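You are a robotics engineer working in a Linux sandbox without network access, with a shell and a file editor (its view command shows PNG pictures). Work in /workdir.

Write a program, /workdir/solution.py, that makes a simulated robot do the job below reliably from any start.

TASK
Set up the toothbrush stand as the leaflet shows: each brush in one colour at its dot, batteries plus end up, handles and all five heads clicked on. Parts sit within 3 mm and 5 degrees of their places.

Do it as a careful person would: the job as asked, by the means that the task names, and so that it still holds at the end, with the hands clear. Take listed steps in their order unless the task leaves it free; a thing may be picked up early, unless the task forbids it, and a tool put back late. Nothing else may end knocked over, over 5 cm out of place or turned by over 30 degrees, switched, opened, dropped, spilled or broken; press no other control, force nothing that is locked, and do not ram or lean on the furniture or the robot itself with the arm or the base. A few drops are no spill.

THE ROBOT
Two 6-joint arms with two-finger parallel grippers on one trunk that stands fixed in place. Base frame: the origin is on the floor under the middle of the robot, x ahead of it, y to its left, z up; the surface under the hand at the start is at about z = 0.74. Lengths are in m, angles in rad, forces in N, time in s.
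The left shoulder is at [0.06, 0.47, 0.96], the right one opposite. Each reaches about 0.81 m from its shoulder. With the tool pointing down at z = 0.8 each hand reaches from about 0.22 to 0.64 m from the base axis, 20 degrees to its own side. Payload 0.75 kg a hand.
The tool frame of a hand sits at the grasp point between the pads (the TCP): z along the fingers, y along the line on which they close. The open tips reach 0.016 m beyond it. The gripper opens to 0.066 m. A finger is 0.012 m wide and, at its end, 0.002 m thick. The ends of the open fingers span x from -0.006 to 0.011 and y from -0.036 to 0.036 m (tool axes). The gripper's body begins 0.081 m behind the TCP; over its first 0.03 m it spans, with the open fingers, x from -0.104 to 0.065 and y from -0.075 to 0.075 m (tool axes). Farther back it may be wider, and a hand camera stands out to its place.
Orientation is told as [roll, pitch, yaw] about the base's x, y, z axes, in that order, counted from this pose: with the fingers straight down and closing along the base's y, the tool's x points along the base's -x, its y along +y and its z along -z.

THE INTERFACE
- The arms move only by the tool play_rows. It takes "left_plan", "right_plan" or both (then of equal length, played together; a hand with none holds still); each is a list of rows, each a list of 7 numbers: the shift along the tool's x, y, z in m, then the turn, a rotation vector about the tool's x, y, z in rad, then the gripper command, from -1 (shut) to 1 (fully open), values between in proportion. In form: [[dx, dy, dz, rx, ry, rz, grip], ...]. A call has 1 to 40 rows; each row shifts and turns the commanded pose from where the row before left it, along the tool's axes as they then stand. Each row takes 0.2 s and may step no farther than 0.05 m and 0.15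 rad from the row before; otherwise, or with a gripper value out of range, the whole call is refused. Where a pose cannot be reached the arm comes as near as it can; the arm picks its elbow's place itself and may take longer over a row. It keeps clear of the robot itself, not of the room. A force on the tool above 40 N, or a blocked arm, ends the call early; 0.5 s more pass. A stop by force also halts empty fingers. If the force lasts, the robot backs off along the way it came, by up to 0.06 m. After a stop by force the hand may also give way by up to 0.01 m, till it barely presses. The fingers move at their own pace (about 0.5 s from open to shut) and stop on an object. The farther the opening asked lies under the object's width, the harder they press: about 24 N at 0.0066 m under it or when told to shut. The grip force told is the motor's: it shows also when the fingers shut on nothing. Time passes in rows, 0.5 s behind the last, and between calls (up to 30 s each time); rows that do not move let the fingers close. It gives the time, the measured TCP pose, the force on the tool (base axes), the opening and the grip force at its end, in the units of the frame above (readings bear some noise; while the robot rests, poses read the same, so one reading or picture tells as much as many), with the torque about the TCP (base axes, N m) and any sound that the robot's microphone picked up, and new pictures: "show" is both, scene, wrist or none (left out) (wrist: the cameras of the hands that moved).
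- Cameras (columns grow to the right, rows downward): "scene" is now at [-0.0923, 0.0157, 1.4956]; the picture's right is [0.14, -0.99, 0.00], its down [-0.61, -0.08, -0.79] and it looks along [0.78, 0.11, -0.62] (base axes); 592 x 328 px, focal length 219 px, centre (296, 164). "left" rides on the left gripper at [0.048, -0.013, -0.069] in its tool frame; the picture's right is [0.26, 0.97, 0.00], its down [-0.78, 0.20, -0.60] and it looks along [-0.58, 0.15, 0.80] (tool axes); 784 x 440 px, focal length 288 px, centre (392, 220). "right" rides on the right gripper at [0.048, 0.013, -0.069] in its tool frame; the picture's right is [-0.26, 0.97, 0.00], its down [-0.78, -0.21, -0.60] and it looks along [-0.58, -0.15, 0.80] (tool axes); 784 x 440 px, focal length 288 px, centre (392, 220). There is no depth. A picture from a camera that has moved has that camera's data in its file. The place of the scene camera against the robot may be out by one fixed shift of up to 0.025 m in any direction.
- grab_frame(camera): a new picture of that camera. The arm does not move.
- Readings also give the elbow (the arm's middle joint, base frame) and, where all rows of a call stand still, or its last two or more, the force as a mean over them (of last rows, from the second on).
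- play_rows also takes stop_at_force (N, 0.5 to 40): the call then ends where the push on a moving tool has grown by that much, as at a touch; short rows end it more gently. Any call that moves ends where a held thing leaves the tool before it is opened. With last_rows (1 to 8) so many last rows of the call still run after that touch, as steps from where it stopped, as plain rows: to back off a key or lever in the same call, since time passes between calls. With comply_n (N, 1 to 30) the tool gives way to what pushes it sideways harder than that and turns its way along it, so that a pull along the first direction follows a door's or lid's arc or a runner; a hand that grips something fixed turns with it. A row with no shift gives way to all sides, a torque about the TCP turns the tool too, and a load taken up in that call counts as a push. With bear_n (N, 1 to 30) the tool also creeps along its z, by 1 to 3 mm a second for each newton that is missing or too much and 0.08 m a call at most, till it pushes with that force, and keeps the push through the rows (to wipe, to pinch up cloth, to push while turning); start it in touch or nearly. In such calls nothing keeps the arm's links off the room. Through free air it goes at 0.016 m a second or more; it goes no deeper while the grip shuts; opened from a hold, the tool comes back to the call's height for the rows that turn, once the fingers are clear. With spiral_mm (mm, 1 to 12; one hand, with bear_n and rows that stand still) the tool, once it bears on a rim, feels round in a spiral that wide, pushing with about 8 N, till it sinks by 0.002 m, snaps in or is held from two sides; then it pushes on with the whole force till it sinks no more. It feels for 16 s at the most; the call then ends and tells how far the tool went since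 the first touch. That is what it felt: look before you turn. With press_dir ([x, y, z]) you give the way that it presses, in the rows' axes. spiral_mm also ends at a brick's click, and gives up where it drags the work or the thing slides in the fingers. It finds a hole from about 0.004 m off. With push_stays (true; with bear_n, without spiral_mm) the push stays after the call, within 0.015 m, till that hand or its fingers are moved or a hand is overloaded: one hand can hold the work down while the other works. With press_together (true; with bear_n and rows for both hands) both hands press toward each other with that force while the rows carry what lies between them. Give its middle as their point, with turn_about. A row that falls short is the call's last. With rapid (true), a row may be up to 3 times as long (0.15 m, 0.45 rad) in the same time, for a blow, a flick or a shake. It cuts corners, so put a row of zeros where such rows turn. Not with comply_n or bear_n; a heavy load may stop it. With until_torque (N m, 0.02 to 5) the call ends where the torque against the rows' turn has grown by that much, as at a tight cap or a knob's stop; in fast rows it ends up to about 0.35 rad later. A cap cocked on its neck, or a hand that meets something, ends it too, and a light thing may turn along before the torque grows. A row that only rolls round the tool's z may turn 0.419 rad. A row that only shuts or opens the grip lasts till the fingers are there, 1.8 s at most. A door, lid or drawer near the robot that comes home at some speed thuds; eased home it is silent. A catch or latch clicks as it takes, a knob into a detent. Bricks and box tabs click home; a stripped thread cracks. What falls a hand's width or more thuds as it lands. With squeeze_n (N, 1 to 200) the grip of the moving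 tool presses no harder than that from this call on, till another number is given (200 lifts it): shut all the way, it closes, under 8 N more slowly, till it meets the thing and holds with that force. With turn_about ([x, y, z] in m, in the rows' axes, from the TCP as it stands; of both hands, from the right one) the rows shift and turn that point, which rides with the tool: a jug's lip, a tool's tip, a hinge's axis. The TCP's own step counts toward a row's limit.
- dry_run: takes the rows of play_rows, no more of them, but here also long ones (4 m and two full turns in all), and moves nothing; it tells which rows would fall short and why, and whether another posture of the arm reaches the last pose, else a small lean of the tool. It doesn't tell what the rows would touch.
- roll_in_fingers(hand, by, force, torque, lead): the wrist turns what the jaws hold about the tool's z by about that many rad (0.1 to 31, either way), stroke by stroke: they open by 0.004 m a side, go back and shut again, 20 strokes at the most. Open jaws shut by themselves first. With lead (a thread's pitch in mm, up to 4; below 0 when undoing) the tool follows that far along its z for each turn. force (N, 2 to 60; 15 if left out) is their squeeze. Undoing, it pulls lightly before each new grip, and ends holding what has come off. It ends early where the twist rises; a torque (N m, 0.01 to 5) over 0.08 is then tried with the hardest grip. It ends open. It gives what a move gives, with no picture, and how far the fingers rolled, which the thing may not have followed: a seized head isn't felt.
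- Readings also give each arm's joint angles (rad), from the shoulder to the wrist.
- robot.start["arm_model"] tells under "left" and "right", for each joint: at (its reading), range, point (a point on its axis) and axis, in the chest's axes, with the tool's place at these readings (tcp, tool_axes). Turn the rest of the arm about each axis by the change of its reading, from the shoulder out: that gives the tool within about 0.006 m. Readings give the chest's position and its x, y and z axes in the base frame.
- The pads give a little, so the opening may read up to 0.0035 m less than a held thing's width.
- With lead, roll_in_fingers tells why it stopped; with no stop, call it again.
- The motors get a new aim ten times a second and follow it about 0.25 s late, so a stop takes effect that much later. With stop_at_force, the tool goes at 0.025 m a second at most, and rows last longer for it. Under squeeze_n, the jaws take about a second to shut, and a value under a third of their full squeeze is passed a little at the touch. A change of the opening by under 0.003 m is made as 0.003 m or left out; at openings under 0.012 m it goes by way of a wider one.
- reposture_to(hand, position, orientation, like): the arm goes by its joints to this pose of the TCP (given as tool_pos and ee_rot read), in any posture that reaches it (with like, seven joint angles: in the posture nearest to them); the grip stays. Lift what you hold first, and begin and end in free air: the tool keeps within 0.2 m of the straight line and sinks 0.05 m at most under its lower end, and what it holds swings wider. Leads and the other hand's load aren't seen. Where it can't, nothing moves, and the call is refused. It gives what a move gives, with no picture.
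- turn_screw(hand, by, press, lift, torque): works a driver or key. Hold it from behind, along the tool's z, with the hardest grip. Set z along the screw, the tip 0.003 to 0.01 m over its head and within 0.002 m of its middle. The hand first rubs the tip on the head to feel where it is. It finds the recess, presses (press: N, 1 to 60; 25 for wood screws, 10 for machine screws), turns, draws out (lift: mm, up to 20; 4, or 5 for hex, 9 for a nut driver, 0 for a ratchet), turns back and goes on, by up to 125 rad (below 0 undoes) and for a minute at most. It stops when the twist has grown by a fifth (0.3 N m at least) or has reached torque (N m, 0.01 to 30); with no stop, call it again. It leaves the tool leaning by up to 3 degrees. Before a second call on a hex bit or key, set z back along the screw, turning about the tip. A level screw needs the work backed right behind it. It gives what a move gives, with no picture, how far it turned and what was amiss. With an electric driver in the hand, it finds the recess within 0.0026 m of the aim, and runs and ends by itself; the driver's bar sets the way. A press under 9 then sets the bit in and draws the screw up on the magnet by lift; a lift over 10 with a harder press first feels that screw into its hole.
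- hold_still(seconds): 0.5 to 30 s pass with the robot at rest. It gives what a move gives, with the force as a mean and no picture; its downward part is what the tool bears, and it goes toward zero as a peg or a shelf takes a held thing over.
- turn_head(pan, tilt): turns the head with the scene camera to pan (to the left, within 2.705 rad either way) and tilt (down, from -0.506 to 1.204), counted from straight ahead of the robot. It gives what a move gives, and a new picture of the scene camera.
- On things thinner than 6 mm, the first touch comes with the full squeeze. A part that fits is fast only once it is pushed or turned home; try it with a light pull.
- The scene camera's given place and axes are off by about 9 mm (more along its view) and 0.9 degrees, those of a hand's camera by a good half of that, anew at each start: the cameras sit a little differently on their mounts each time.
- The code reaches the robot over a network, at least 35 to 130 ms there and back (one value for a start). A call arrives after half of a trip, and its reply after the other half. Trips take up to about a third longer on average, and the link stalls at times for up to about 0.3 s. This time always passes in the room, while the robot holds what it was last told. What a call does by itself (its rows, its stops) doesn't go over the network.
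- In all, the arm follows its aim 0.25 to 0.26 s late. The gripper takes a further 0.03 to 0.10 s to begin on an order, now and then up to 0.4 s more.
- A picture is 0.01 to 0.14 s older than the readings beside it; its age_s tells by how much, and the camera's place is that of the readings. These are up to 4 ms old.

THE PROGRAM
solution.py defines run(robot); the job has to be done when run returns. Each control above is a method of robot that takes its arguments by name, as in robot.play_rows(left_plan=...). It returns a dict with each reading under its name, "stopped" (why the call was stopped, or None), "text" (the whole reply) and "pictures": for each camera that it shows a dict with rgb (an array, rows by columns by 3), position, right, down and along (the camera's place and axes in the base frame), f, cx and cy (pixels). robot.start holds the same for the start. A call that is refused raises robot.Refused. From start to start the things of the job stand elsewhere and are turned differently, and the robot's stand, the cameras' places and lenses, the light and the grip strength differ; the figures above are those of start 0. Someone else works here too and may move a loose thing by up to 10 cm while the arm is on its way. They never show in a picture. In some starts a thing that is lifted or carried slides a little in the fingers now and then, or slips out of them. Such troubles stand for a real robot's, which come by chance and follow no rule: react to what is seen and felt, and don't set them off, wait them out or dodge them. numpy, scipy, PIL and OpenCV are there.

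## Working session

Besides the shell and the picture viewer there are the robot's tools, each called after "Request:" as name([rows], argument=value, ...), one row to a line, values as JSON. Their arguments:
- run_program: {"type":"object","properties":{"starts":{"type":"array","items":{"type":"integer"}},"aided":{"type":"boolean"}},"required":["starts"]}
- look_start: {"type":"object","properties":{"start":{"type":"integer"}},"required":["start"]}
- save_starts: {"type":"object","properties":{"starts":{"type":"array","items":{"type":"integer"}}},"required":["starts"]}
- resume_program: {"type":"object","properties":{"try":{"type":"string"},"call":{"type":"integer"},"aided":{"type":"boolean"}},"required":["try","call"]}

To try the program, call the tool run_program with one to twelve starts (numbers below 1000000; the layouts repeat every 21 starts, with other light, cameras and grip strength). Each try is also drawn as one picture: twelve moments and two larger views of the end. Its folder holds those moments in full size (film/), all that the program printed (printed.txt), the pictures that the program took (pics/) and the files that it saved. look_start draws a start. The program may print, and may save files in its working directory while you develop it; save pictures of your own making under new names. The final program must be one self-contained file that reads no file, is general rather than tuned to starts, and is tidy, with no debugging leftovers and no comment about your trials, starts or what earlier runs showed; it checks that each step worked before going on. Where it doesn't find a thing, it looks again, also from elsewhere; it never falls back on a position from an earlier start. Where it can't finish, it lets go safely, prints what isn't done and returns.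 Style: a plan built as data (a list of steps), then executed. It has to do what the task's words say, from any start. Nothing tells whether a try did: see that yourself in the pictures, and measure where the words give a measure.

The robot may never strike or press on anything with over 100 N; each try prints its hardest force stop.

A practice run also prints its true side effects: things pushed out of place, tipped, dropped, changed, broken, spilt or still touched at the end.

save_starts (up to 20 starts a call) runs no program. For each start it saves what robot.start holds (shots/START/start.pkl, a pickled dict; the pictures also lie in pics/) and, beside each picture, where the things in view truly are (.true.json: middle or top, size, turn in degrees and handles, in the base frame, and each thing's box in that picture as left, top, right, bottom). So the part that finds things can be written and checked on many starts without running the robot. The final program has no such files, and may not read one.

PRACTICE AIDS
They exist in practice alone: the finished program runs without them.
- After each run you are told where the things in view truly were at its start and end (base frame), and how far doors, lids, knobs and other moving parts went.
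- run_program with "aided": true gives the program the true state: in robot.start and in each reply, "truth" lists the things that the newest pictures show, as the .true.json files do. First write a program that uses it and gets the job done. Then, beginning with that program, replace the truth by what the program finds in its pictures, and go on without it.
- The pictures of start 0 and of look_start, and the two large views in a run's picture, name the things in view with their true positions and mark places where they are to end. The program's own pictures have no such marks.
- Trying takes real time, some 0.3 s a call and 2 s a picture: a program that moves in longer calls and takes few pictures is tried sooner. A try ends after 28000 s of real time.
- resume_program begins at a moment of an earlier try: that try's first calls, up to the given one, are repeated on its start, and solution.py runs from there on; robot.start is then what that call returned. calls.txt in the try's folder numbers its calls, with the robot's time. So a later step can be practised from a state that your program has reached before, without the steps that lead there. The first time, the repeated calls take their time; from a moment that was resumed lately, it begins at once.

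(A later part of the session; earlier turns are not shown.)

Request:
run_program(starts=[21,30,32,35,24,26], aided=true)

```text
start 21: the program ran to its end; ended at 1892 s after 964 calls; force stops 0; side effects: none; picture: runs/026_start21/film.png
truly, at the start (base frame, m): toothbrush stand middle [0.578, -0.061, 0.759], turned -89.0 degrees; blue battery case middle [0.443, 0.003, 0.762], turned -178.0 degrees; battery middle [0.528, 0.441, 0.765], turned 96.0 degrees; blue marker ring middle [0.397, -0.451, 0.764], turned 83.0 degrees; pink battery case middle [0.42, 0.117, 0.762], turned 39.0 degrees; battery middle [0.379, 0.188, 0.765], turned -35.0 degrees; pink marker ring middle [0.411, -0.34, 0.764], turned 83.0 degrees; green battery case middle [0.42, 0.18, 0.762], turned 6.0 degrees; battery middle [0.377, 0.35, 0.765], turned -138.0 degrees; green marker ring middle [0.404, -0.396, 0.764], turned 83.0 degrees; dust hood middle [0.684, -0.254, 0.782], turned 73.0 degrees; rinsing cup middle [0.428, -0.13, 0.781], turned -119.0 degrees; toothpaste tube middle [0.653, -0.434, 0.801], turned -97.0 degrees; blue brush handle middle [0.664, 0.204, 0.8], turned -85.0 degrees; pink brush handle middle [0.654, 0.315, 0.8], turned -85.0 degrees; green brush handle middle [0.659, 0.26, 0.8], turned -85.0 degrees
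truly, at the end (base frame, m): toothbrush stand middle [0.486, -0.089, 0.759], turned -118.0 degrees; blue battery case middle [0.533, 0.0, 0.772], turned 162.0 degrees; battery middle [0.528, 0.441, 0.765], turned 96.0 degrees; pink battery case middle [0.42, 0.117, 0.762], turned 39.0 degrees; battery middle [0.379, 0.188, 0.765], turned -35.0 degrees; pink marker ring middle [0.4, -0.343, 0.764], turned 83.0 degrees; green battery case middle [0.42, 0.18, 0.762], turned 6.0 degrees; battery middle [0.377, 0.35, 0.765], turned -138.0 degrees; green marker ring middle [0.393, -0.398, 0.764], turned 83.0 degrees; dust hood middle [0.452, -0.153, 0.804], turned -118.0 degrees; rinsing cup middle [0.417, -0.218, 0.801], turned 124.0 degrees; toothpaste tube middle [0.56, 0.05, 0.817], turned -112.0 degrees; blue brush handle middle [0.533, 0.0, 0.84], turned -117.0 degrees; pink brush handle middle [0.654, 0.316, 0.8], turned -84.0 degrees; green brush handle middle [0.66, 0.26, 0.8], turned -84.0 degrees; brush head middle [0.447, -0.405, 0.788], turned -97.0 degrees
nd stand m1.00/1.00 n26 [-0.5 -0.6 -0.3] [ 0.  0. -0.]
 miss [ -2.2   -0.18 -19.74] [ 0. -0.  0.]
 spotter [-158.5   169.17   62.12] 0.91
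  [925]held cup m0.75/0.75 n137 [ 0.  0. -0.] [-0.  0.  0.]
  [925]stand stand m0.98/0.98 n27 [ 0.6 -0.3  1.2] [-0.  0. -0.]
  [926]stand stand m0.85/0.91 n225 [-0.5 -0.4  1. ] [-0.1 -0.1 -0. ]
  [926]side cup m0.83/0.83 n71 [-0.  -0.6 -1. ] [0.  0.2 0. ]
 miss [ -1.07   0.8  -17.29] [-0.  -0.2  0. ]
  [931]held cup m0.74/0.74 n138 [ 0.7 -0.   0.2] [-0.2  0.1  0.1]
  [931]stand stand m0.97/0.97 n27 [-0.6 -0.5 -0.5] [ 0.  0. -0.]
  [932]stand stand m0.82/0.89 n222 [-1.8  0.4 -0.1] [-0.   0.  -0.1]
  [932]side cup m0.72/0.72 n72 [-0.  -0.2  0.4] [ 0.4  0.2 -0. ]
 miss [ -0.7    1.18 -12.08] [-0.3 -0.3 -0. ]
  [935]held cup m0.74/0.74 n137 [ 0.  0. -1.] [-0.3 -0.4  0.1]
  [935]stand stand m1.00/1.00 n27 [-0.8 -0.5 -0.3] [ 0.  0. -0.]
  [936]stand stand m0.83/0.90 n225 [-2.   0.1  0.3] [ 0.   0.  -0.1]
  [936]side cup m0.75/0.75 n71 [-0.1 -0.6 -0.9] [ 0.2  0.3 -0. ]
 miss [ -1.08  -0.01 -12.79] [ 0.4  0.3 -0. ]
  [938]held cup m0.72/0.72 n137 [ 0.3  0.  -1.1] [-0.3 -0.2  0.1]
  [938]stand stand m1.00/1.00 n27 [-0.7 -0.4 -0.2] [ 0.  0. -0.]
  [939]stand stand m0.83/0.90 n225 [-2.1 -0.   0.6] [-0.   0.  -0.1]
  [939]side cup m0.80/0.80 n70 [-0.1 -0.5 -0.8] [0.3 0.3 0. ]
 miss [ -0.12  -0.3  -11.77] [-0.1 -0.1 -0. ]
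   7:7.8(1) [-0.4  0.5]   3:5.1(2) [-0.5  0.7]   2:3.4(1) [-0.3  0.8]
  [943]held cup m0.75/0.75 n118 [0.8 0.1 0.2] [-0.4  0.   0.2]
  [943]stand stand m1.00/1.00 n28 [-0.6 -0.3 -0. ] [-0.  0. -0.]
  [944]stand stand m0.82/0.89 n223 [-2.1 -0.3  0.8] [-0.   0.  -0.1]
  [944]side cup m0.75/0.75 n47 [-0.1 -0.2  0.2] [ 0.4  0.2 -0. ]
 miss [ 0.31 -1.24 -2.93] [-0.5  0.2 -0. ]
 ENTRY cup [ 0.3 -1.2] -4.1
   0N:3.7(0) [1.2 0.7] -0.3    2N:3.7(2) [1.1 0.9] -0.3    4N:1.3(2) [0.2 0.5] -0.1    4N:-1.0(7) [ 0.4 -0.4] 0.0    4N:-1.4(10) [ 0.6 -0.4] -0.0 
  [951]held cup m0.76/0.76 n111 [ 2.6 -0.4 -1.2] [ 0.2  1.7 -0.1]
  [951]stand stand m0.97/0.97 n29 [-0.6 -0.4 -0.3] [ 0.  0. -0.]
  [952]stand stand m0.83/0.90 n223 [-2.3 -0.4  1.2] [-0.1  0.1 -0.1]
  [952]side cup m0.80/0.80 n44 [-0.1 -0.1  0.4] [0.5 0.2 0. ]
 miss [ 0.43 -0.81 -0.24] [-1.6 -0.3 -0. ]
  [955]stand stand m1.00/1.00 n32 [-0.5 -0.6 -0.7] [ 0. -0. -0.]
  [955]base cup m0.82/0.82 n104 [-0.2  1.4  0.7] [ 0.5 -0.1 -0. ]
 sits cup 0.82 0.82 [-0.29  1.07  0.7 ]
TRUE rinsing cup [ 0.3 -0.4  0. ] yaw -118.0 tilt 0 stand [0.486, -0.089] -118.0
END call 964 t1892 cpu187

start 30: the program ran to its end; ended at 2482 s after 1043 calls; force stops 1, the hardest at 40 N; side effects: tb ring0 is still touched; picture: runs/026_start30/film.png
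truly, at the start (base frame, m): toothbrush stand middle [0.449, 0.206, 0.759], turned -146.0 degrees; blue battery case middle [0.67, 0.622, 0.762], turned -133.0 degrees; battery middle [0.429, 0.694, 0.765], turned -136.0 degrees; blue marker ring middle [0.521, -0.194, 0.764], turned 96.0 degrees; pink battery case middle [0.649, 0.416, 0.762], turned -50.0 degrees; battery middle [0.689, 0.477, 0.765], turned 155.0 degrees; pink marker ring middle [0.51, -0.083, 0.764], turned 96.0 degrees; green battery case middle [0.395, 0.45, 0.762], turned -46.0 degrees; battery middle [0.666, 0.206, 0.765], turned -161.0 degrees; green marker ring middle [0.515, -0.138, 0.764], turned 96.0 degrees; dust hood middle [0.314, -0.118, 0.782], turned 109.0 degrees; rinsing cup middle [0.699, -0.059, 0.781], turned -164.0 degrees; toothpaste tube middle [0.437, -0.014, 0.801], turned 99.0 degrees; blue brush handle middle [0.587, 0.471, 0.8], turned -88.0 degrees; pink brush handle middle [0.583, 0.583, 0.8], turned -88.0 degrees; green brush handle middle [0.585, 0.527, 0.8], turned -88.0 degrees
truly, at the end (base frame, m): toothbrush stand middle [0.352, 0.016, 0.759], turned -137.0 degrees; blue battery case middle [0.426, 0.086, 0.773], turned 96.0 degrees; battery middle [0.429, 0.694, 0.765], turned -136.0 degrees; blue marker ring middle [0.212, -0.047, 0.819], turned 167.0 degrees; pink battery case middle [0.649, 0.416, 0.762], turned -50.0 degrees; battery middle [0.689, 0.477, 0.765], turned 155.0 degrees; pink marker ring middle [0.51, -0.083, 0.764], turned 96.0 degrees; green battery case middle [0.395, 0.45, 0.762], turned -46.0 degrees; battery middle [0.666, 0.206, 0.765], turned -161.0 degrees; green marker ring middle [0.515, -0.139, 0.764], turned 96.0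 degrees; dust hood middle [0.337, -0.261, 0.782], turned 1.0 degrees; rinsing cup middle [0.699, -0.059, 0.781], turned -164.0 degrees; toothpaste tube middle [0.437, -0.014, 0.801], turned 99.0 degrees; blue brush handle middle [0.429, 0.089, 0.841], turned -143.0 degrees; pink brush handle middle [0.583, 0.583, 0.8], turned -88.0 degrees; green brush handle middle [0.585, 0.527, 0.8], turned -88.0 degrees
[ 0.  -0.2 -0. ]
TROUBLE Trouble('the right hand did not get to where it was sent') 978
MARK 8 978
  [981]held blue ring m0.94/0.94 n37 [ 0.1  0.1 -0.2] [-0.2  0.2  0.2]
TROUBLE Trouble('the right hand did not get to where it was sent') 983
  [986]held blue ring m0.91/0.91 n41 [-0.  -0.   0.1] [ 0. -0. -0.]
TROUBLE Trouble('the right hand did not get to where it was sent') 988
  [991]held blue ring m0.94/0.94 n40 [ 0.1  0.  -0.1] [ 0.   0.3 -0. ]
TROUBLE Trouble('the right hand did not get to where it was sent') 993
  [996]held blue ring m0.96/0.96 n37 [ 0.1 -0.1  0.4] [ 0.4 -0.1 -0.4]
TROUBLE Trouble('the right hand did not get to where it was sent') 998
  [1001]held blue ring m0.79/0.79 n42 [ 0.3  0.1 -0.5] [-0.   0.6  0. ]
TROUBLE Trouble('the right hand did not get to where it was sent') 1003
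  [1006]held blue ring m0.88/0.88 n36 [-0.2 -0.   0.3] [ 0.2 -0.4 -0.2]
TROUBLE Trouble('the right hand did not get to where it was sent') 1008
  [1012]held blue ring m0.99/0.99 n36 [ 0.1 -0.   0. ] [-0.2 -0.6  0.2]
TROUBLE Trouble('the right hand did not get to where it was sent') 1014
  [1020]held blue ring m0.78/0.78 n39 [ 0.   0.  -0.5] [-0.6  1.4  0.6]
TROUBLE Trouble('the right hand did not get to where it was sent') 1022
  [1025]held blue ring m0.97/0.97 n35 [-0.2  0.1  0.4] [ 0.5 -1.3 -0.6]
TROUBLE Trouble('the right hand did not get to where it was sent') 1027
  [1030]held blue ring m1.00/1.00 n38 [ 0.1 -0.1  0.4] [ 0.  -0.3 -0. ]
TROUBLE Trouble('the right hand did not get to where it was sent') 1032
  [1035]held blue ring m0.97/0.97 n37 [-0.  -0.   0.1] [-0.  -0.2  0. ]
TROUBLE Trouble('the right hand did not get to where it was sent') 1037
  [1041]held blue ring m0.96/0.96 n35 [-0.1 -0.1  0.1] [-0.  -0.1  0.1]
TROUBLE Trouble('the right hand did not get to where it was sent') 1043
Not done: ring at the blue socket: the right hand did not get to where it was sent
Not done: head at the blue socket: the right hand did not get to where it was sent
Not done: head at the hood socket: the right hand did not get to where it was sent
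Not done: head at the hood socket: the right hand did not get to where it was sent
Not done: hood at the hood socket: the right hand did not get to where it was sent
Not done: tube at the tube socket: the right hand did not get to where it was sent
Not done: cup at the cup socket: the right hand did not get to where it was sent
Not done: clearing the hands: the right hand did not get to where it was sent
END call 1043 t2482 cpu617

start 32: the program ran to its end; ended at 1995 s after 953 calls; force stops 0; side effects: none; picture: runs/026_start32/film.png
truly, at the start (base frame, m): toothbrush stand middle [0.408, -0.005, 0.759], turned -128.0 degrees; blue battery case middle [0.426, 0.327, 0.762], turned 10.0 degrees; battery middle [0.59, 0.171, 0.765], turned -175.0 degrees; blue marker ring middle [0.393, -0.358, 0.764], turned 90.0 degrees; pink battery case middle [0.654, 0.172, 0.762], turned 133.0 degrees; battery middle [0.653, 0.064, 0.765], turned 36.0 degrees; pink marker ring middle [0.393, -0.246, 0.764], turned 90.0 degrees; green battery case middle [0.421, 0.283, 0.762], turned -91.0 degrees; battery middle [0.716, 0.217, 0.765], turned 52.0 degrees; green marker ring middle [0.393, -0.302, 0.764], turned 90.0 degrees; dust hood middle [0.587, -0.286, 0.782], turned 108.0 degrees; rinsing cup middle [0.638, 0.004, 0.781], turned 95.0 degrees; toothpaste tube middle [0.66, -0.21, 0.801], turned -22.0 degrees; blue brush handle middle [0.633, 0.282, 0.8], turned -73.0 degrees; pink brush handle middle [0.601, 0.39, 0.8], turned -73.0 degrees; green brush handle middle [0.617, 0.336, 0.8], turned -73.0 degrees
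truly, at the end (base frame, m): toothbrush stand middle [0.408, -0.005, 0.759], turned -128.0 degrees; battery middle [0.59, 0.171, 0.765], turned -175.0 degrees; pink battery case middle [0.654, 0.172, 0.762], turned 133.0 degrees; battery middle [0.653, 0.064, 0.765], turned 36.0 degrees; pink marker ring middle [0.391, -0.246, 0.764], turned 90.0 degrees; green battery case middle [0.421, 0.283, 0.762], turned -91.0 degrees; battery middle [0.716, 0.217, 0.765], turned 52.0 degrees; green marker ring middle [0.391, -0.302, 0.764], turned 90.0 degrees; dust hood middle [0.364, -0.062, 0.804], turned -128.0 degrees; rinsing cup middle [0.317, -0.12, 0.801], turned -21.0 degrees; toothpaste tube middle [0.504, 0.119, 0.817], turned -121.0 degrees; blue brush handle middle [0.469, 0.074, 0.84], turned -125.0 degrees; pink brush handle middle [0.598, 0.391, 0.8], turned -74.0 degrees; green brush handle middle [0.614, 0.337, 0.8], turned -74.0 degrees; brush head middle [0.445, -0.302, 0.788], turned -90.0 degrees; brush head middle [0.445, -0.342, 0.788], turned -90.0 degrees
[0.  0.2 0.2] [ 0.2  0.1 -0. ]
 at [-1.   -0.66 -0.46]
 grip [-0.  -1.2  0.4 -6.2 -1.2 -5.4] 55.1 8.4
 lift [-0.8, -0.5, -3.9] [ 2.39 -1.52  4.74]
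  [912]held cup m0.69/0.69 n124 [ 0.6  0.  -0.8] [-0.4 -0.2  0.3]
  [916]held cup m0.50/0.50 n124 [ 0.1 -0.2  0.1] [ 0.3 -0.4 -0.2]
  [916]stand stand m0.72/0.85 n46 [ 0.2  0.2 -0.1] [-0. -0.  0.]
 miss [  1.67  -1.51 -14.4 ] [-0.  -0.6  0. ]
 spotter [ -19.49 -192.2    51.76] 0.95
  [919]held cup m0.57/0.57 n124 [-0.1  0.3  1.5] [-0.1 -0.5  0.1]
  [919]stand stand m0.68/0.81 n47 [ 0.6 -0.6  1.7] [-0. -0.  0.]
  [920]stand stand m0.75/0.80 n206 [-0.7 -0.6 -0.8] [ 0.   0.1 -0. ]
  [920]side cup m0.86/0.86 n81 [-0.6  0.5  1.3] [ 0.7  0.7 -0. ]
 miss [  2.55  -2.07 -12.41] [-0.3 -1.2  0. ]
  [924]held cup m0.57/0.57 n123 [0.4 0.3 1.1] [-0.3 -0.3  0.2]
  [924]stand stand m0.73/0.86 n45 [ 0.2 -0.1 -0.6] [-0. -0.  0.]
  [925]stand stand m0.76/0.85 n207 [-1.1 -1.1 -1. ] [ 0.   0.1 -0.1]
  [925]side cup m0.90/0.90 n76 [-0.5  0.2  0.9] [ 0.8  0.3 -0. ]
 miss [ -0.07   0.37 -14.41] [-0.5 -0.1 -0. ]
   9:8.9(-1) [ 0.7 -0. ]   5:5.5(1) [0.8 0.1]   2:3.3(2) [0.6 0.1]
  [929]held cup m0.55/0.55 n102 [ 1.5  0.1 -0.2] [-0.1  0.8  0.1]
  [929]stand stand m0.66/0.80 n50 [-0.1 -0.  -0.5] [-0. -0.  0.]
  [930]stand stand m0.75/0.85 n207 [-1.1 -1.2 -1. ] [-0.   0.1 -0.1]
  [930]side cup m0.90/0.90 n62 [-0.1  0.4  1.2] [ 0.3 -0.  -0. ]
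 miss [-0.71 -1.76 -3.82] [-0.9  0.  -0. ]
 ENTRY cup [-0.7 -1.8] -3.2
   0N:0.8(-2) [0.5 0.2] 0.2    4N:-2.8(7) [-0.1  0.3] -0.3    4N:-3.6(8) [-0.1  0. ] -0.3 
  [935]held cup m0.56/0.56 n97 [-0.1  0.  -4.6] [-0.   0.9  0. ]
  [935]stand stand m0.63/0.79 n50 [ 0.1  0.  -0.3] [-0. -0.  0.]
  [936]stand stand m0.75/0.87 n206 [-1.1 -1.4 -1. ] [-0.   0.1 -0.1]
  [936]side cup m0.86/0.86 n60 [-0.1  0.4  1.2] [ 0.4  0.1 -0. ]
 miss [ 0.22 -1.03 -2.46] [-1.1 -0.  -0. ]
NOT HOME
   0N:0.5(-2) [-0.5 -0.1] 0.2    4N:0.0(8) [-0.7 -0. ] -0.1 
  [940]held cup m0.53/0.53 n95 [0.8 0.2 0.6] [-0.1  0.4  0. ]
  [940]stand stand m0.65/0.81 n50 [ 0.1  0.2 -0.5] [ 0. -0.  0.]
  [941]stand stand m0.73/0.85 n206 [-1.1 -1.4 -0.9] [-0.   0.1 -0.1]
  [941]side cup m0.86/0.86 n61 [-0.   0.5  1.2] [ 0.4 -0.1 -0. ]
 miss [ 0.87 -1.76 -0.57] [-0.8 -0.1 -0. ]
  [944]stand stand m0.65/0.81 n42 [-0.   0.2 -0.7] [ 0. -0.  0.]
  [944]base cup m0.68/0.68 n99 [-0.6  1.7  0.8] [ 0.3  0.1 -0. ]
 sits cup 0.68 0.68 [-0.53  1.44  0.76]
TRUE rinsing cup [ 0.6 -0.9 -0. ] yaw 107.0 tilt 0 stand [0.408, -0.005] -128.0
END call 953 t1995 cpu149

start 35: the program ran to its end; ended at 1605 s after 699 calls; force stops 0; side effects: tb ring0 is still touched; picture: runs/026_start35/film.png
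truly, at the start (base frame, m): toothbrush stand middle [0.534, 0.036, 0.759], turned -93.0 degrees; blue battery case middle [0.443, 0.222, 0.762], turned -152.0 degrees; battery middle [0.624, 0.221, 0.765], turned -109.0 degrees; blue marker ring middle [0.419, -0.42, 0.764], turned 106.0 degrees; pink battery case middle [0.458, 0.463, 0.762], turned -56.0 degrees; battery middle [0.439, 0.125, 0.765], turned 97.0 degrees; pink marker ring middle [0.388, -0.312, 0.764], turned 106.0 degrees; green battery case middle [0.423, 0.313, 0.762], turned -27.0 degrees; battery middle [0.642, 0.179, 0.765], turned -94.0 degrees; green marker ring middle [0.404, -0.366, 0.764], turned 106.0 degrees; dust hood middle [0.497, -0.202, 0.782], turned 100.0 degrees; rinsing cup middle [0.724, -0.466, 0.781], turned 79.0 degrees; toothpaste tube middle [0.344, 0.027, 0.801], turned -8.0 degrees; blue brush handle middle [0.599, 0.288, 0.8], turned -88.0 degrees; pink brush handle middle [0.595, 0.399, 0.8], turned -88.0 degrees; green brush handle middle [0.597, 0.343, 0.8], turned -88.0 degrees
truly, at the end (base frame, m): toothbrush stand middle [0.423, -0.018, 0.759], turned -124.0 degrees; battery middle [0.624, 0.221, 0.765], turned -109.0 degrees; blue marker ring middle [0.406, -0.601, 0.811], turned -167.0 degrees; pink battery case middle [0.458, 0.463, 0.762], turned -56.0 degrees; battery middle [0.439, 0.125, 0.765], turned 97.0 degrees; pink marker ring middle [0.388, -0.312, 0.764], turned 106.0 degrees; green battery case middle [0.423, 0.313, 0.762], turned -27.0 degrees; battery middle [0.642, 0.179, 0.765], turned -94.0 degrees; green marker ring middle [0.404, -0.366, 0.764], turned 106.0 degrees; dust hood middle [0.497, -0.202, 0.782], turned 100.0 degrees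; rinsing cup middle [0.724, -0.466, 0.781], turned 79.0 degrees; toothpaste tube middle [0.344, 0.027, 0.801], turned -8.0 degrees; blue brush handle middle [0.478, 0.065, 0.84], turned -124.0 degrees; pink brush handle middle [0.594, 0.4, 0.8], turned -89.0 degrees; green brush handle middle [0.596, 0.344, 0.8], turned -89.0 degrees; brush head middle [0.434, -0.273, 0.788], turned -74.0 degrees
d blue ring m0.93/0.93 n40 [-0.2  0.   0.4] [-0.  -0.5  0. ]
TROUBLE Trouble('the right hand did not get to where it was sent') 639
MARK 8 639
  [642]held blue ring m0.99/0.99 n41 [ 0.1  0.  -0. ] [-0.3  0.2  0.3]
TROUBLE Trouble('the right hand did not get to where it was sent') 644
  [647]held blue ring m0.98/0.98 n41 [-0. -0.  0.] [-0. -0.  0.]
TROUBLE Trouble('the right hand did not get to where it was sent') 649
  [652]held blue ring m0.99/0.99 n40 [ 0.  -0.  -0.1] [ 0.1  0.1 -0.1]
TROUBLE Trouble('the right hand did not get to where it was sent') 654
  [657]held blue ring m0.98/0.98 n41 [ 0.   0.  -0.1] [ 0. -0. -0.]
TROUBLE Trouble('the right hand did not get to where it was sent') 659
  [662]held blue ring m1.00/1.00 n40 [-0.  -0.   0.1] [-0. -0.  0.]
TROUBLE Trouble('the right hand did not get to where it was sent') 664
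  [667]held blue ring m1.00/1.00 n40 [-0.   0.   0.1] [-0.  -0.1  0. ]
TROUBLE Trouble('the right hand did not get to where it was sent') 669
  [672]held blue ring m0.99/0.99 n40 [ 0. -0. -0.] [ 0.  0. -0.]
TROUBLE Trouble('the right hand did not get to where it was sent') 674
  [677]held blue ring m0.99/0.99 n40 [ 0.1 -0.  -0.1] [ 0.   0.2 -0. ]
TROUBLE Trouble('the right hand did not get to where it was sent') 679
  [682]held blue ring m1.00/1.00 n40 [-0. -0. -0.] [ 0. -0. -0.]
TROUBLE Trouble('the right hand did not get to where it was sent') 684
  [687]held blue ring m0.98/0.98 n40 [-0.  -0.   0.1] [-0. -0.  0.]
TROUBLE Trouble('the right hand did not get to where it was sent') 689
  [692]held blue ring m0.99/0.99 n40 [-0. -0.  0.] [-0.  -0.1  0. ]
TROUBLE Trouble('the right hand did not get to where it was sent') 694
  [697]held blue ring m0.99/0.99 n39 [ 0.1  0.  -0.1] [-0.1  0.2  0.1]
TROUBLE Trouble('the right hand did not get to where it was sent') 699
Not done: ring at the blue socket: the right hand did not get to where it was sent
Not done: head at the blue socket: the right hand did not get to where it was sent
Not done: head at the hood socket: the right hand did not get to where it was sent
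Not done: head at the hood socket: the right hand did not get to where it was sent
Not done: hood at the hood socket: the right hand did not get to where it was sent
Not done: tube at the tube socket: the right hand did not get to where it was sent
Not done: cup at the cup socket: the right hand did not get to where it was sent
Not done: clearing the hands: the right hand did not get to where it was sent
END call 699 t1605 cpu181

start 24: the program ran to its end; ended at 1328 s after 655 calls; force stops 0; side effects: none; picture: runs/026_start24/film.png
truly, at the start (base frame, m): toothbrush stand middle [0.466, -0.113, 0.759], turned -147.0 degrees; blue battery case middle [0.343, 0.251, 0.762], turned 175.0 degrees; battery middle [0.664, 0.139, 0.765], turned -43.0 degrees; pink battery case middle [0.472, 0.4, 0.753], turned -7.0 degrees; battery middle [0.755, 0.246, 0.765], turned -49.0 degrees; pink marker ring middle [0.491, -0.432, 0.764], turned 122.0 degrees; green battery case middle [0.57, 0.091, 0.762], turned -51.0 degrees; battery middle [0.684, -0.202, 0.765], turned 8.0 degrees; green marker ring middle [0.521, -0.48, 0.764], turned 122.0 degrees; dust hood middle [0.764, -0.425, 0.782], turned 106.0 degrees; rinsing cup middle [0.331, -0.434, 0.781], turned -58.0 degrees; toothpaste tube middle [0.606, -0.299, 0.801], turned -19.0 degrees; blue brush handle middle [0.5, 0.207, 0.8], turned -94.0 degrees; pink brush handle middle [0.508, 0.319, 0.8], turned -94.0 degrees; green brush handle middle [0.504, 0.263, 0.8], turned -94.0 degrees; brush head middle [0.525, -0.383, 0.788], turned -58.0 degrees
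truly, at the end (base frame, m): toothbrush stand middle [0.354, -0.054, 0.759], turned -142.0 degrees; pink battery case middle [0.472, 0.4, 0.753], turned -7.0 degrees; pink marker ring middle [0.493, -0.431, 0.764], turned 122.0 degrees; green battery case middle [0.57, 0.091, 0.762], turned -51.0 degrees; battery middle [0.684, -0.202, 0.765], turned 8.0 degrees; green marker ring middle [0.523, -0.479, 0.764], turned 122.0 degrees; dust hood middle [0.297, -0.098, 0.804], turned -142.0 degrees; rinsing cup middle [0.24, -0.144, 0.801], turned -178.0 degrees; toothpaste tube middle [0.477, 0.043, 0.817], turned -140.0 degrees; blue brush handle middle [0.433, 0.009, 0.84], turned -141.0 degrees; pink brush handle middle [0.505, 0.321, 0.8], turned -95.0 degrees; green brush handle middle [0.5, 0.266, 0.8], turned -95.0 degrees; brush head middle [0.547, -0.416, 0.788], turned -58.0 degrees; brush head middle [0.568, -0.45, 0.788], turned -58.0 degrees; brush head middle [0.432, 0.01, 0.912], turned -142.0 degrees; peg board middle [0.546, -0.464, 0.752], turned -58.0 degrees
.3 1.2] [0.1 0.1 0.1]
  [606]base tube m0.60/0.61 n184 [-1.2 -1.7 -0.9] [0.7 0.5 0. ]
 sits tube 0.6 0.61 [-0.64 -2.38 -0.91]
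TRUE toothpaste tube [ 0.9 -0.7 -0. ] yaw 2.0 tilt 0 stand [0.354, -0.054] -142.0
MARK 8 607
STEP cup cup cup [('right', 0.1, 24, 56)] call 607 t1227 cpu176
  [612]pre cup m0.70/0.70 n132 [-1.2  0.5  1.9] [-0.1  0.  -0.1]
  [616]pre cup m0.65/0.65 n157 [ 0.3 -0.3 -0.9] [0.1 0.1 0.1]
 at [-0.58  0.64  1.14]
 grip [ -0.   -1.1  -1.1  -3.7  -1.4 -10.5] 55.7 7.9
 lift [0.7, -0.9, -3.7] [3.16 0.78 4.27]
  [620]held cup m0.65/0.65 n136 [-0.2  0.2 -0.8] [-0. -0.  0.]
  [624]held cup m0.58/0.58 n134 [-0.2 -0.2  0.3] [ 0.2 -0.7 -0.2]
  [624]stand stand m0.96/0.96 n30 [-0.5  0.3 -1.1] [-0. -0. -0.]
 miss [ -1.13  -0.06 -17.96] [-0.3 -1.3  0. ]
 spotter [ 54.05 225.43  62.12] 0.91
  [627]held cup m0.58/0.58 n134 [ 0.1 -0.  -0.1] [ 0.   0.1 -0. ]
  [627]stand stand m0.97/0.97 n30 [0.6 1.3 0.1] [ 0.  0. -0.]
  [628]stand stand m0.80/0.87 n165 [ 2.5 -1.  -0.1] [-0.  -0.2  0. ]
  [628]side cup m0.89/0.89 n42 [-0.7 -0.  -0.2] [ 0.2 -0.8 -0. ]
 miss [  0.61   0.79 -16.64] [-0.5 -0.3 -0. ]
  [631]held cup m0.61/0.61 n131 [-0.3  0.2 -1.4] [ 0.1 -1.4 -0.1]
  [631]stand stand m0.93/0.93 n30 [-0.3  0.3 -1.2] [ 0. -0. -0.]
  [632]stand stand m0.80/0.88 n162 [ 2.2 -0.6 -0.2] [ 0.  -0.2 -0. ]
  [632]side cup m0.81/0.81 n44 [-0.9 -0.1 -0.8] [-0.  -0.8  0. ]
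 miss [ -0.32  -0.48 -12.41] [ 0.6 -0.4 -0. ]
   9:10.6(-2) [-0.2  1.5]   5:5.0(1) [-0.5  0.7]   2:2.4(3) [-0.4  0.8]
  [636]held cup m0.60/0.60 n112 [ 1.3  0.5 -1.8] [-0.   0.3  0.1]
  [636]stand stand m0.99/0.99 n30 [-0.2  0.4 -1. ] [ 0. -0. -0.]
  [637]stand stand m0.78/0.87 n163 [ 2.  -0.5 -0. ] [ 0.1 -0.3 -0. ]
  [637]side cup m0.88/0.88 n28 [-1.3 -0.1 -1.9] [-0.1 -0.2 -0. ]
 miss [-0.07 -0.84 -1.45] [-0.1  0.4  0. ]
 ENTRY cup [-0.1 -0.8] -5.5
   4N:-1.0(3) [-0.8  0.2] 0.1    4N:-2.3(8) [-0.3  1.4] 0.1    4N:-3.1(8) [0.3 1.9] 0.3 
  [642]held cup m0.56/0.56 n101 [-0.6  1.1 -2.4] [-0.4 -0.5  0.3]
  [642]stand stand m0.92/0.92 n28 [-0.4  0.4 -1. ] [ 0. -0. -0.]
  [643]stand stand m0.78/0.87 n162 [ 1.8 -0.2  0. ] [ 0.1 -0.3 -0.1]
  [643]side cup m0.88/0.88 n28 [-0.5  0.1 -0.3] [-0.1 -0.9  0. ]
 miss [-0.89 -0.38  0.42] [ 1.   0.1 -0. ]
  [646]stand stand m0.98/0.98 n29 [-0.4  0.5 -1.1] [ 0. -0. -0.]
  [646]base cup m0.71/0.71 n108 [2.1 0.4 1.1] [-0.4  0.2 -0. ]
 sits cup 0.71 0.71 [2.21 0.66 1.06]
TRUE rinsing cup [-0.8  0.7 -0. ] yaw -36.0 tilt 0 stand [0.354, -0.054] -142.0
END call 655 t1328 cpu180

start 26: the program ran to its end; ended at 3485 s after 1501 calls; force stops 1, the hardest at 40 N; side effects: tb paste is still touched; picture: runs/026_start26/film.png
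truly, at the start (base frame, m): toothbrush stand middle [0.561, -0.01, 0.759], turned -176.0 degrees; blue battery case middle [0.679, 0.233, 0.762], turned 114.0 degrees; battery middle [0.548, 0.556, 0.765], turned -41.0 degrees; blue marker ring middle [0.473, -0.372, 0.764], turned 86.0 degrees; pink battery case middle [0.453, 0.504, 0.762], turned -10.0 degrees; battery middle [0.558, 0.128, 0.765], turned -16.0 degrees; pink marker ring middle [0.482, -0.26, 0.764], turned 86.0 degrees; green battery case middle [0.431, 0.145, 0.762], turned 42.0 degrees; battery middle [0.541, 0.197, 0.765], turned -165.0 degrees; green marker ring middle [0.478, -0.316, 0.764], turned 86.0 degrees; dust hood middle [0.651, -0.247, 0.782], turned -120.0 degrees; rinsing cup middle [0.508, -0.16, 0.781], turned -94.0 degrees; toothpaste tube middle [0.421, -0.134, 0.801], turned 151.0 degrees; blue brush handle middle [0.5, 0.286, 0.8], turned -75.0 degrees; pink brush handle middle [0.471, 0.394, 0.8], turned -75.0 degrees; green brush handle middle [0.485, 0.34, 0.8], turned -75.0 degrees
truly, at the end (base frame, m): toothbrush stand middle [0.393, 0.028, 0.759], turned -160.0 degrees; blue battery case middle [0.356, 0.387, 0.771], turned 121.0 degrees; battery middle [0.548, 0.556, 0.765], turned -41.0 degrees; pink battery case middle [0.454, 0.502, 0.762], turned -11.0 degrees; battery middle [0.553, 0.138, 0.765], turned -14.0 degrees; green battery case middle [0.431, 0.145, 0.762], turned 42.0 degrees; battery middle [0.541, 0.197, 0.765], turned -165.0 degrees; dust hood middle [0.32, 0.003, 0.807], turned 16.0 degrees; rinsing cup middle [0.607, -0.155, 0.781], turned -95.0 degrees; toothpaste tube middle [0.542, 0.082, 0.823], turned -162.0 degrees; blue brush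 handle middle [0.5, 0.286, 0.8], turned -75.0 degrees; pink brush handle middle [0.471, 0.394, 0.8], turned -75.0 degrees; green brush handle middle [0.485, 0.34, 0.8], turned -75.0 degrees; brush head middle [0.538, -0.241, 0.788], turned -95.0 degrees; brush head middle [0.535, -0.28, 0.788], turned -95.0 degrees; brush head middle [0.531, -0.32, 0.788], turned -95.0 degrees
0.4(12) [19.4 -2.1]   -2:-12.3(11) [19.3 -1.7]   -4:-15.0(12) [19.3 -1.4]   -6:-16.6(11) [19.3 -1.4]   -8:-17.8(16) [19.1 -1.4]   -10:-18.0(20) [19.3 -1.2]   -12:-18.1(24) [19.4 -1.1]   -14:-18.2(28) [19.5 -1. ]   -15:-18.3(31) [19.9 -0.6]
  [1459]pre tube m0.86/0.87 n154 [ 7.8 -9.5 19.5] [0.3 0.7 2. ]
 inks [0.045, np.float32(0.009469333)]
STEP tube tube tube [('left', 0.4, 32, 10)] call 1460 t3399 cpu342
  [1463]pre tube m0.61/0.65 n133 [-0.5  6.6 12.7] [-0.1  0.1  1.5]
  [1466]pre tube m0.70/0.74 n135 [0.1 1.  0.2] [-0.3  0.2  0.4]
  [1470]pre tube m0.63/0.68 n182 [-0.7 -0.3 -0.1] [-0.1  0.3  1.7]
 at [-0.14 -0.59  1.55]
 grip [-0.2 -0.3  0.1 -1.2  1.2 -0.4] 7.0 10.9
 lift [-0.5, -0.9, -3.9] [-1.35 -2.08 -6.21]
  [1474]held tube m0.56/0.60 n142 [ 0.5 -0.9  6.8] [-0.4  0.6 -0.7]
  [1478]held tube m0.57/0.62 n146 [-0.5  0.1 -3.4] [-0.6 -0.3 -0.3]
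  [1478]stand stand m1.00/1.00 n24 [-0.3 -0.2  0. ] [ 0.  0. -0.]
 miss [  2.76   0.77 -26.5 ] [-0.6  0.3 -0.5]
 spotter [  16.78 -257.85  131.66] 0.82
  [1481]held tube m0.56/0.60 n147 [ 0.  -0.   0.4] [ 0.1  0.1 -0. ]
  [1481]stand stand m1.00/1.00 n25 [-0.4 -0.9  1.1] [ 0. -0. -0.]
  [1482]stand stand m0.98/0.99 n174 [-0.7  0.  -0. ] [ 0.1  0.1 -0. ]
  [1482]side tube m0.83/0.85 n93 [ 2.9  1.5 -6.7] [ 0.2  0.1 -0.7]
 miss [ -0.46  -1.49 -18.28] [-0.7  0.1  0.2]
  [1485]held tube m0.55/0.60 n140 [-1.   0.1  1. ] [ 1.4 -0.6  2. ]
  [1485]stand stand m1.00/1.00 n27 [-0.2 -0.1 -0. ] [ 0.  0. -0.]
  [1486]stand stand m0.98/0.99 n175 [-0.2  0.6  1.5] [ 0.1 -0.1  0. ]
  [1486]side tube m0.84/0.85 n94 [-0.7 -0.2 -0. ] [-0.3  0.1 -0.2]
 miss [ -0.16   0.59 -16.57] [0.1 0.5 2.4]
  [1491]held tube m0.57/0.60 n138 [-0.2  0.2  1.4] [0.1 0.5 0.7]
  [1491]stand stand m1.00/1.00 n30 [-0.4 -0.   0.1] [ 0. -0. -0.]
  [1492]stand stand m0.98/0.99 n179 [0.2 1.1 3.3] [ 0.2 -0.2  0.1]
  [1492]side tube m0.79/0.82 n90 [-1.2 -0.5  1.1] [-0.1 -0.6 -0. ]
 miss [  0.92  -1.14 -10.39] [-0.2 -0.2  0.7]
  [1495]held tube m0.58/0.63 n138 [-0.6 -0.2  2.3] [0.1 0.5 0.3]
  [1495]stand stand m1.00/1.00 n28 [-0.3 -0.3 -0. ] [ 0.  0. -0.]
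  [1496]stand stand m0.98/0.98 n179 [0.2 1.2 3.8] [ 0.2 -0.3  0.2]
  [1496]side tube m0.81/0.80 n91 [-1.6 -0.7  1.6] [-0.1 -0.4 -0. ]
 miss [  0.86  -0.12 -13.84] [ 0.2 -0.2  0.3]
   11:11.5(-0) [0.8 1.9]   7:8.8(1) [1.5 1.3]   6:6.6(1) [1.1 1.5]
  [1500]held tube m0.63/0.65 n132 [-0.2  0.1  2. ] [-0.2  0.5  0.2]
  [1500]stand stand m1.00/1.00 n30 [-0.1 -0.3 -0.3] [ 0.  0. -0.]
CAPPED
END call 1501 t3485 cpu346
```

```bash
cd /workdir; pkill -f "free -m"; sort -k2 -n /tmp/mem.log | tail -1; tail -1 /tmp/mem.log; tools/s.sh 026 | grep -v "Not done" | awk '{k=$0; sub(/ [0-9]+$/,"",k); if(k==p){n++}else{if(n)print "  (x"n" more)"; n=0; print}; p=k}' | sed 's/call \([0-9]*\) t[0-9]* cpu/c\1 cpu/' | cut -c1-120 | head -190
```

```text
07:37:01 1001 0.74
08:45:02 314 0.00
== /workdir/runs/026_start21
drag 1.4 [ 0.49 -0.09 -117.48] [((146, -34.6), 9)] ['cup']
drag 0.1 [ 0.49 -0.08 -117.14] [] []
STEP case blue blue case [('left', 1.0, 32, 26)] c152 cpu82
 ENTRY case [-3. 3.7] 5.2
AGAIN
 ENTRY case [-2.7 1.6] 0.7
AGAIN
 ENTRY case [ 0.4 -0.6] -4.7
TRUE blue battery case [-0.2 -1.2 0. ] yaw -81.0 tilt 0 
STEP handle blue blue handle [('left', 0.2, 32, 24)] c235 cpu90
 22:26.9(0) [ 2. -1.6]AGAIN
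 ENTRY handle [ 0.4 -0.3] -5.1
TRUE blue brush handle [-0.2 -1.2 -0. ] yaw 0.0 tilt 0 
STEP ring blue blue ring [('right', 0.8, 32, 22)] c295 cpu98
 25:26.3(5) [ 0.8 -1.7] 20:26.3(13) [0.9 0.1]AGAIN
 24:34.0(-0) [-0.4 1.5]AGAIN
 ENTRY ring [0.5 0.3] -6.7
TRUE blue marker ring [-0.6 -0.3 0. ] yaw -171.0 tilt 0 
STEP head blue head [('right', 0.8, 32, 13)] c399 cpu112
TROUBLE Lost('the head is not where it was') 409
STEP head blue head [('right', 0.8, 32, 13)] c419 cpu120
 ENTRY head [2.7 1.8] 0.6
AGAIN
 ENTRY head [5.2 5.1] 0.3
AGAIN
TROUBLE Trouble('the right hand did not get to where it was sent') 517
STEP head blue head [('right', 0.8, 32, 13)] c540 cpu137
 ENTRY head [ 0.6 -0.2] -5.3
STEP head hood head [('right', 0.1, 16, 13)] c594 cpu147
 ENTRY head [-0.2 0.1] -4.5
STEP head hood head [('right', 0.8, 24, 13)] c647 cpu156
 ENTRY head [-1. -2.5] -0.1
AGAIN
 ENTRY head [-0.2 -0. ] -2.3
TRUE brush head [ 0.2 30.8 0.9] yaw 0.0 tilt 0 
STEP hood hood hood [('right', 0.5, 32, 40)] c717 cpu167
TROUBLE Trouble('the fingers did not get round the hood') 733
STEP hood hood hood [('right', 0.5, 32, 40)] c737 cpu168
 ENTRY hood [0.5 1.1] -5.0
TRUE dust hood [ 1. 0. -0.3] yaw 0.0 tilt 0 
STEP tube tube tube [('right', 0.8, 24, 28), ('left', 1.4, 32, 28)] c780 cpu172
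TROUBLE Trouble('the fingers did not get round the tube') 794
STEP tube tube tube [('right', 0.8, 24, 28), ('left', 1.4, 32, 28)] c801 cpu174
STEP tube tube tube [('left', 2.2, 24, 28)] c835 cpu175
TROUBLE Trouble('the fingers did not get round the tube') 851
STEP tube tube tube [('left', 1.7, 32, 28)] c859 cpu176
 ENTRY tube [ 0.1 -1.3] -5.4
TRUE toothpaste tube [0. 0.1 0. ] yaw 6.0 tilt 0 
STEP cup cup cup [('right', 0.0, 16, 56)] c906 cpu182
 ENTRY cup [ 0.3 -1.2] -4.1
TRUE rinsing cup [ 0.3 -0.4 0. ] yaw -118.0 tilt 0 
END c964 cpu187
== /workdir/runs/026_start24
drag 0.5 [ 0.37 -0.05 -142.59] [((-17.5, 0), 7)] []
drag -0.3 [ 0.36 -0.05 -142.24] [] []
STEP case blue blue case [('left', 0.7, 8, 26)] c129 cpu99
 ENTRY case [-0. -0.5] -3.7
TRUE blue battery case [-1. -1. -0.] yaw 84.0 tilt 0 
STEP handle blue blue handle [('left', 0.0, 16, 24)] c169 cpu102
 ENTRY handle [-0.1 0.5] -4.5
TRUE blue brush handle [-0.3 -1.6 -0. ] yaw 1.0 tilt 0 
STEP ring blue blue ring [('right', 0.2, 16, 22)] c212 cpu106
 ENTRY ring [-0.3 0.3] -5.2
TRUE blue marker ring [ 0.4 -0.8 -0. ] yaw -49.0 tilt 0 
STEP head blue head [('right', 0.3, 24, 13)] c259 cpu115
TROUBLE Trouble('the fingers did not get round the head') 275
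STEP head blue head [('right', 0.3, 24, 13)] c279 cpu120
TROUBLE Trouble('the fingers did not get round the head') 293
STEP head blue head [('right', 0.3, 24, 13)] c297 cpu124
 ENTRY head [0.6 0. ] -3.2
STEP head hood head [('right', 0.1, 16, 13)] c345 cpu135
 ENTRY head [0.3 0.3] -4.4
TRUE brush head [-0.4 -0.5 -0.1] yaw 0.0 tilt 0 
STEP head hood head [('right', 0.8, 16, 10)] c400 cpu145
TROUBLE Lost('the head is not where it was') 410
STEP head hood head [('right', 0.7, 16, 10)] c420 cpu155
 ENTRY head [0.1 0.6] -5.6
TRUE brush head [ 0.2 30.3 -0.1] yaw 0.0 tilt 0 
STEP hood hood hood [('right', 0.7, 40, 40)] c470 cpu163
 ENTRY hood [-5.2 -6.2] 1.1
AGAIN
 ENTRY hood [1.1 1.1] -5.0
TRUE dust hood [ 0.5 -0.4 -0.3] yaw 0.0 tilt 0 
STEP tube tube tube [('right', 0.3, 32, 10), ('left', 1.1, 32, 28)] c530 cpu169
STEP tube tube tube [('left', 1.0, 32, 28)] c559 cpu170
 ENTRY tube [-1.3 -1. ] -4.2
TRUE toothpaste tube [ 0.9 -0.7 -0. ] yaw 2.0 tilt 0 
STEP cup cup cup [('right', 0.1, 24, 56)] c607 cpu176
 ENTRY cup [-0.1 -0.8] -5.5
TRUE rinsing cup [-0.8 0.7 -0. ] yaw -36.0 tilt 0 
END c655 cpu180
== /workdir/runs/026_start26
drag 1.0 [ 0.37 -0.04 -155.03] [((146, -34.6), 8), ((146, -34.6), 6)] []
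drag 0.5 [ 0.38 -0.04 -154.59] [((146, -34.6), 6)] []
TROUBLE Stopped('the left hand was stopped: stopped in row 10 (left hand): the force on the tool passed its limit at 40 
drag 0.4 [ 0.39 0.02 -165.14] [((-17.5, 0), 3)] []
drag -0.2 [ 0.4 0.02 -164.08] [] []
STEP case blue blue case [('left', 1.0, 32, 26)] c192 cpu228
 ENTRY case [-7.2 4.8] 2.5
AGAIN
 ENTRY case [-10.1 7.4] 3.5
AGAIN
 ENTRY case [-3.1 11.4] 1.5
AGAIN
 ENTRY case [-3. 6.2] 0.2
AGAIN
 ENTRY case [-0.9 12.1] 0.2
AGAIN
 ENTRY case [-6.4 11.7] 0.4
AGAIN
 ENTRY case [-7.3 12.9] 0.8
AGAIN
TROUBLE Lost('the stand is not where it was') 446
STEP case blue blue case [('left', 0.6, 8, 26)] c482 cpu255
 ENTRY case [-0.9 -1. ] -2.6
 0N:19.1(-3) [4.7 3.9] 0.3 2N:19.3(-3) [4.6 4. ] 0.3 4N:20.0(-2) [4.5 4. ] 0.3 AGAIN
 ENTRY case [0.2 1. ] -3.7
 0N:18.7(-2) [ 1. -0.1] -0.1 2N:23.4(-2) [ 2. -0.8] 0.3 4N:25.5(-3) [ 2.1 -1. ] 0.3 AGAIN
 ENTRY case [-5.4 -0.6] 0.8
AGAIN
 ENTRY case [-0.1 0. ] -2.8
 0N:18.5(0) [-0.6 -3.2] 0.1 2N:30.7(-2) [ 2. -5.6] 0.1 4N:37.5(-3) [ 0.7 -4.2] 0.1 AGAIN
 ENTRY case [2.6 2.1] 14.0
AGAIN
TROUBLE Trouble('the left hand did not get to where it was sent') 667
  (x26 more)
TROUBLE Stopped('the left hand was stopped: stopped in row 13 (left hand): the held thing left the tool; the commanded p
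TROUBLE Lost('the blue case is not where it was') 837
STEP head hood head [('right', 0.1, 16, 13)] c845 cpu282
 ENTRY head [-0.7 -0.6] -2.7
TRUE brush head [-115.8 318.9 -10.1] yaw 65.0 tilt 0 
STEP hood hood hood [('right', 0.3, 32, 40)] c913 cpu291
TROUBLE Trouble('the fingers did not get round the hood') 929
STEP hood hood hood [('right', 0.3, 32, 40)] c933 cpu291
 ENTRY hood [0.8 1.1] -4.2
TRUE dust hood [ 1.5 -1. -0.3] yaw -180.0 tilt 0 
STEP tube tube tube [('left', 0.9, 40, 10)] c975 cpu294
TROUBLE Lost('the tube is not where it was') 985
STEP tube tube tube [('left', 0.9, 48, 10)] c998 cpu297
 ENTRY tube [0.7 0.3] -4.0
AGAIN
 ENTRY tube [ 1.4 -0.6] -3.8
NOT HOME
  (x1 more)
DOUBT
TROUBLE Lost('the tube is not where it was') 1115
STEP tube tube tube [('right', 4.0, 56, 28), ('left', 1.4, 40, 28)] c1128 cpu311
STEP tube tube tube [('left', 1.2, 40, 28)] c1165 cpu313
 ENTRY tube [-3.8 1.2] 1.2
AGAIN
 ENTRY tube [-0.7 -0.7] -3.6
 0N:9.1(2) [1.6 0.2] -1.5 2N:9.0(-2) [1.7 0.1] -1.4 4N:8.3(-1) [1.5 0.1] -1.6 AGAIN
 ENTRY tube [-4.9 3.9] 4.7
AGAIN
 ENTRY tube [-15.4 10.6] 6.1
AGAIN
 ENTRY tube [-16.7 2.6] 2.1
AGAIN
 ENTRY tube [-12.7 8.6] -4.2
AGAIN
 ENTRY tube [-22.7 -0.2] 2.4
AGAIN
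 ENTRY tube [-18.9 10.8] 2.3
AGAIN
TROUBLE Trouble('the tube did not go in') 1430
STEP tube tube tube [('left', 0.4, 32, 10)] c1460 cpu342
CAPPED
END c1501 cpu346
== /workdir/runs/026_start30
drag 1.0 [ 0.37 0.03 -151.18] [((-17.5, 0), 9), ((-17.5, 0), 3)] []
drag 0.7 [ 0.37 0.03 -149.82] [((-128, 0), 3), ((146, -34.6), 3)] []
drag 0.4 [ 0.37 0.03 -149.6 ] [((146, -34.6), 3)] []
TROUBLE Stopped('the left hand was stopped: stopped in row 10 (left hand): the force on the tool passed its limit at 40 
drag 0.7 [ 0.36 0.02 -144.8 ] [((-128, 0), 3), ((-17.5, 0), 3)] []
drag 0.7 [ 0.37 0.03 -152.12] [((-128, 0), 3)] []
drag 0.7 [ 0.36 0.02 -144.78] [((-128, 0), 3), ((-17.5, 0), 3)] []
drag 0.8 [ 0.35 0.01 -137.01] [((146, 34.6), 4)] ['hood']
drag -0.3 [ 0.36 0.02 -136.45] [] []
STEP case blue blue case [('left', 0.8, 24, 26)] c340 cpu561
 ENTRY case [-0.9 -0.3] -4.6
TRUE blue battery case [-0.4 -0.7 0. ] yaw -120.0 tilt 0 
STEP handle blue blue handle [('left', 0.0, 16, 24)] c377 cpu564
 ENTRY handle [-5.3 3.7] 4.9
AGAIN
 21:25.0(0) [ 2.5 -0.5] 16:21.2(1) [ 2.5 -0.4]AGAIN
 ENTRY handle [-0.5 0. ] -5.7
TRUE blue brush handle [-0.4 -0.7 -0. ] yaw -1.0 tilt 0 
STEP ring blue blue ring [('right', 0.8, 32, 22)] c473 cpu577
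 25:25.7(5) [-0.9 -2.7] 20:25.6(14) [-1.8 -1.5]AGAIN
```

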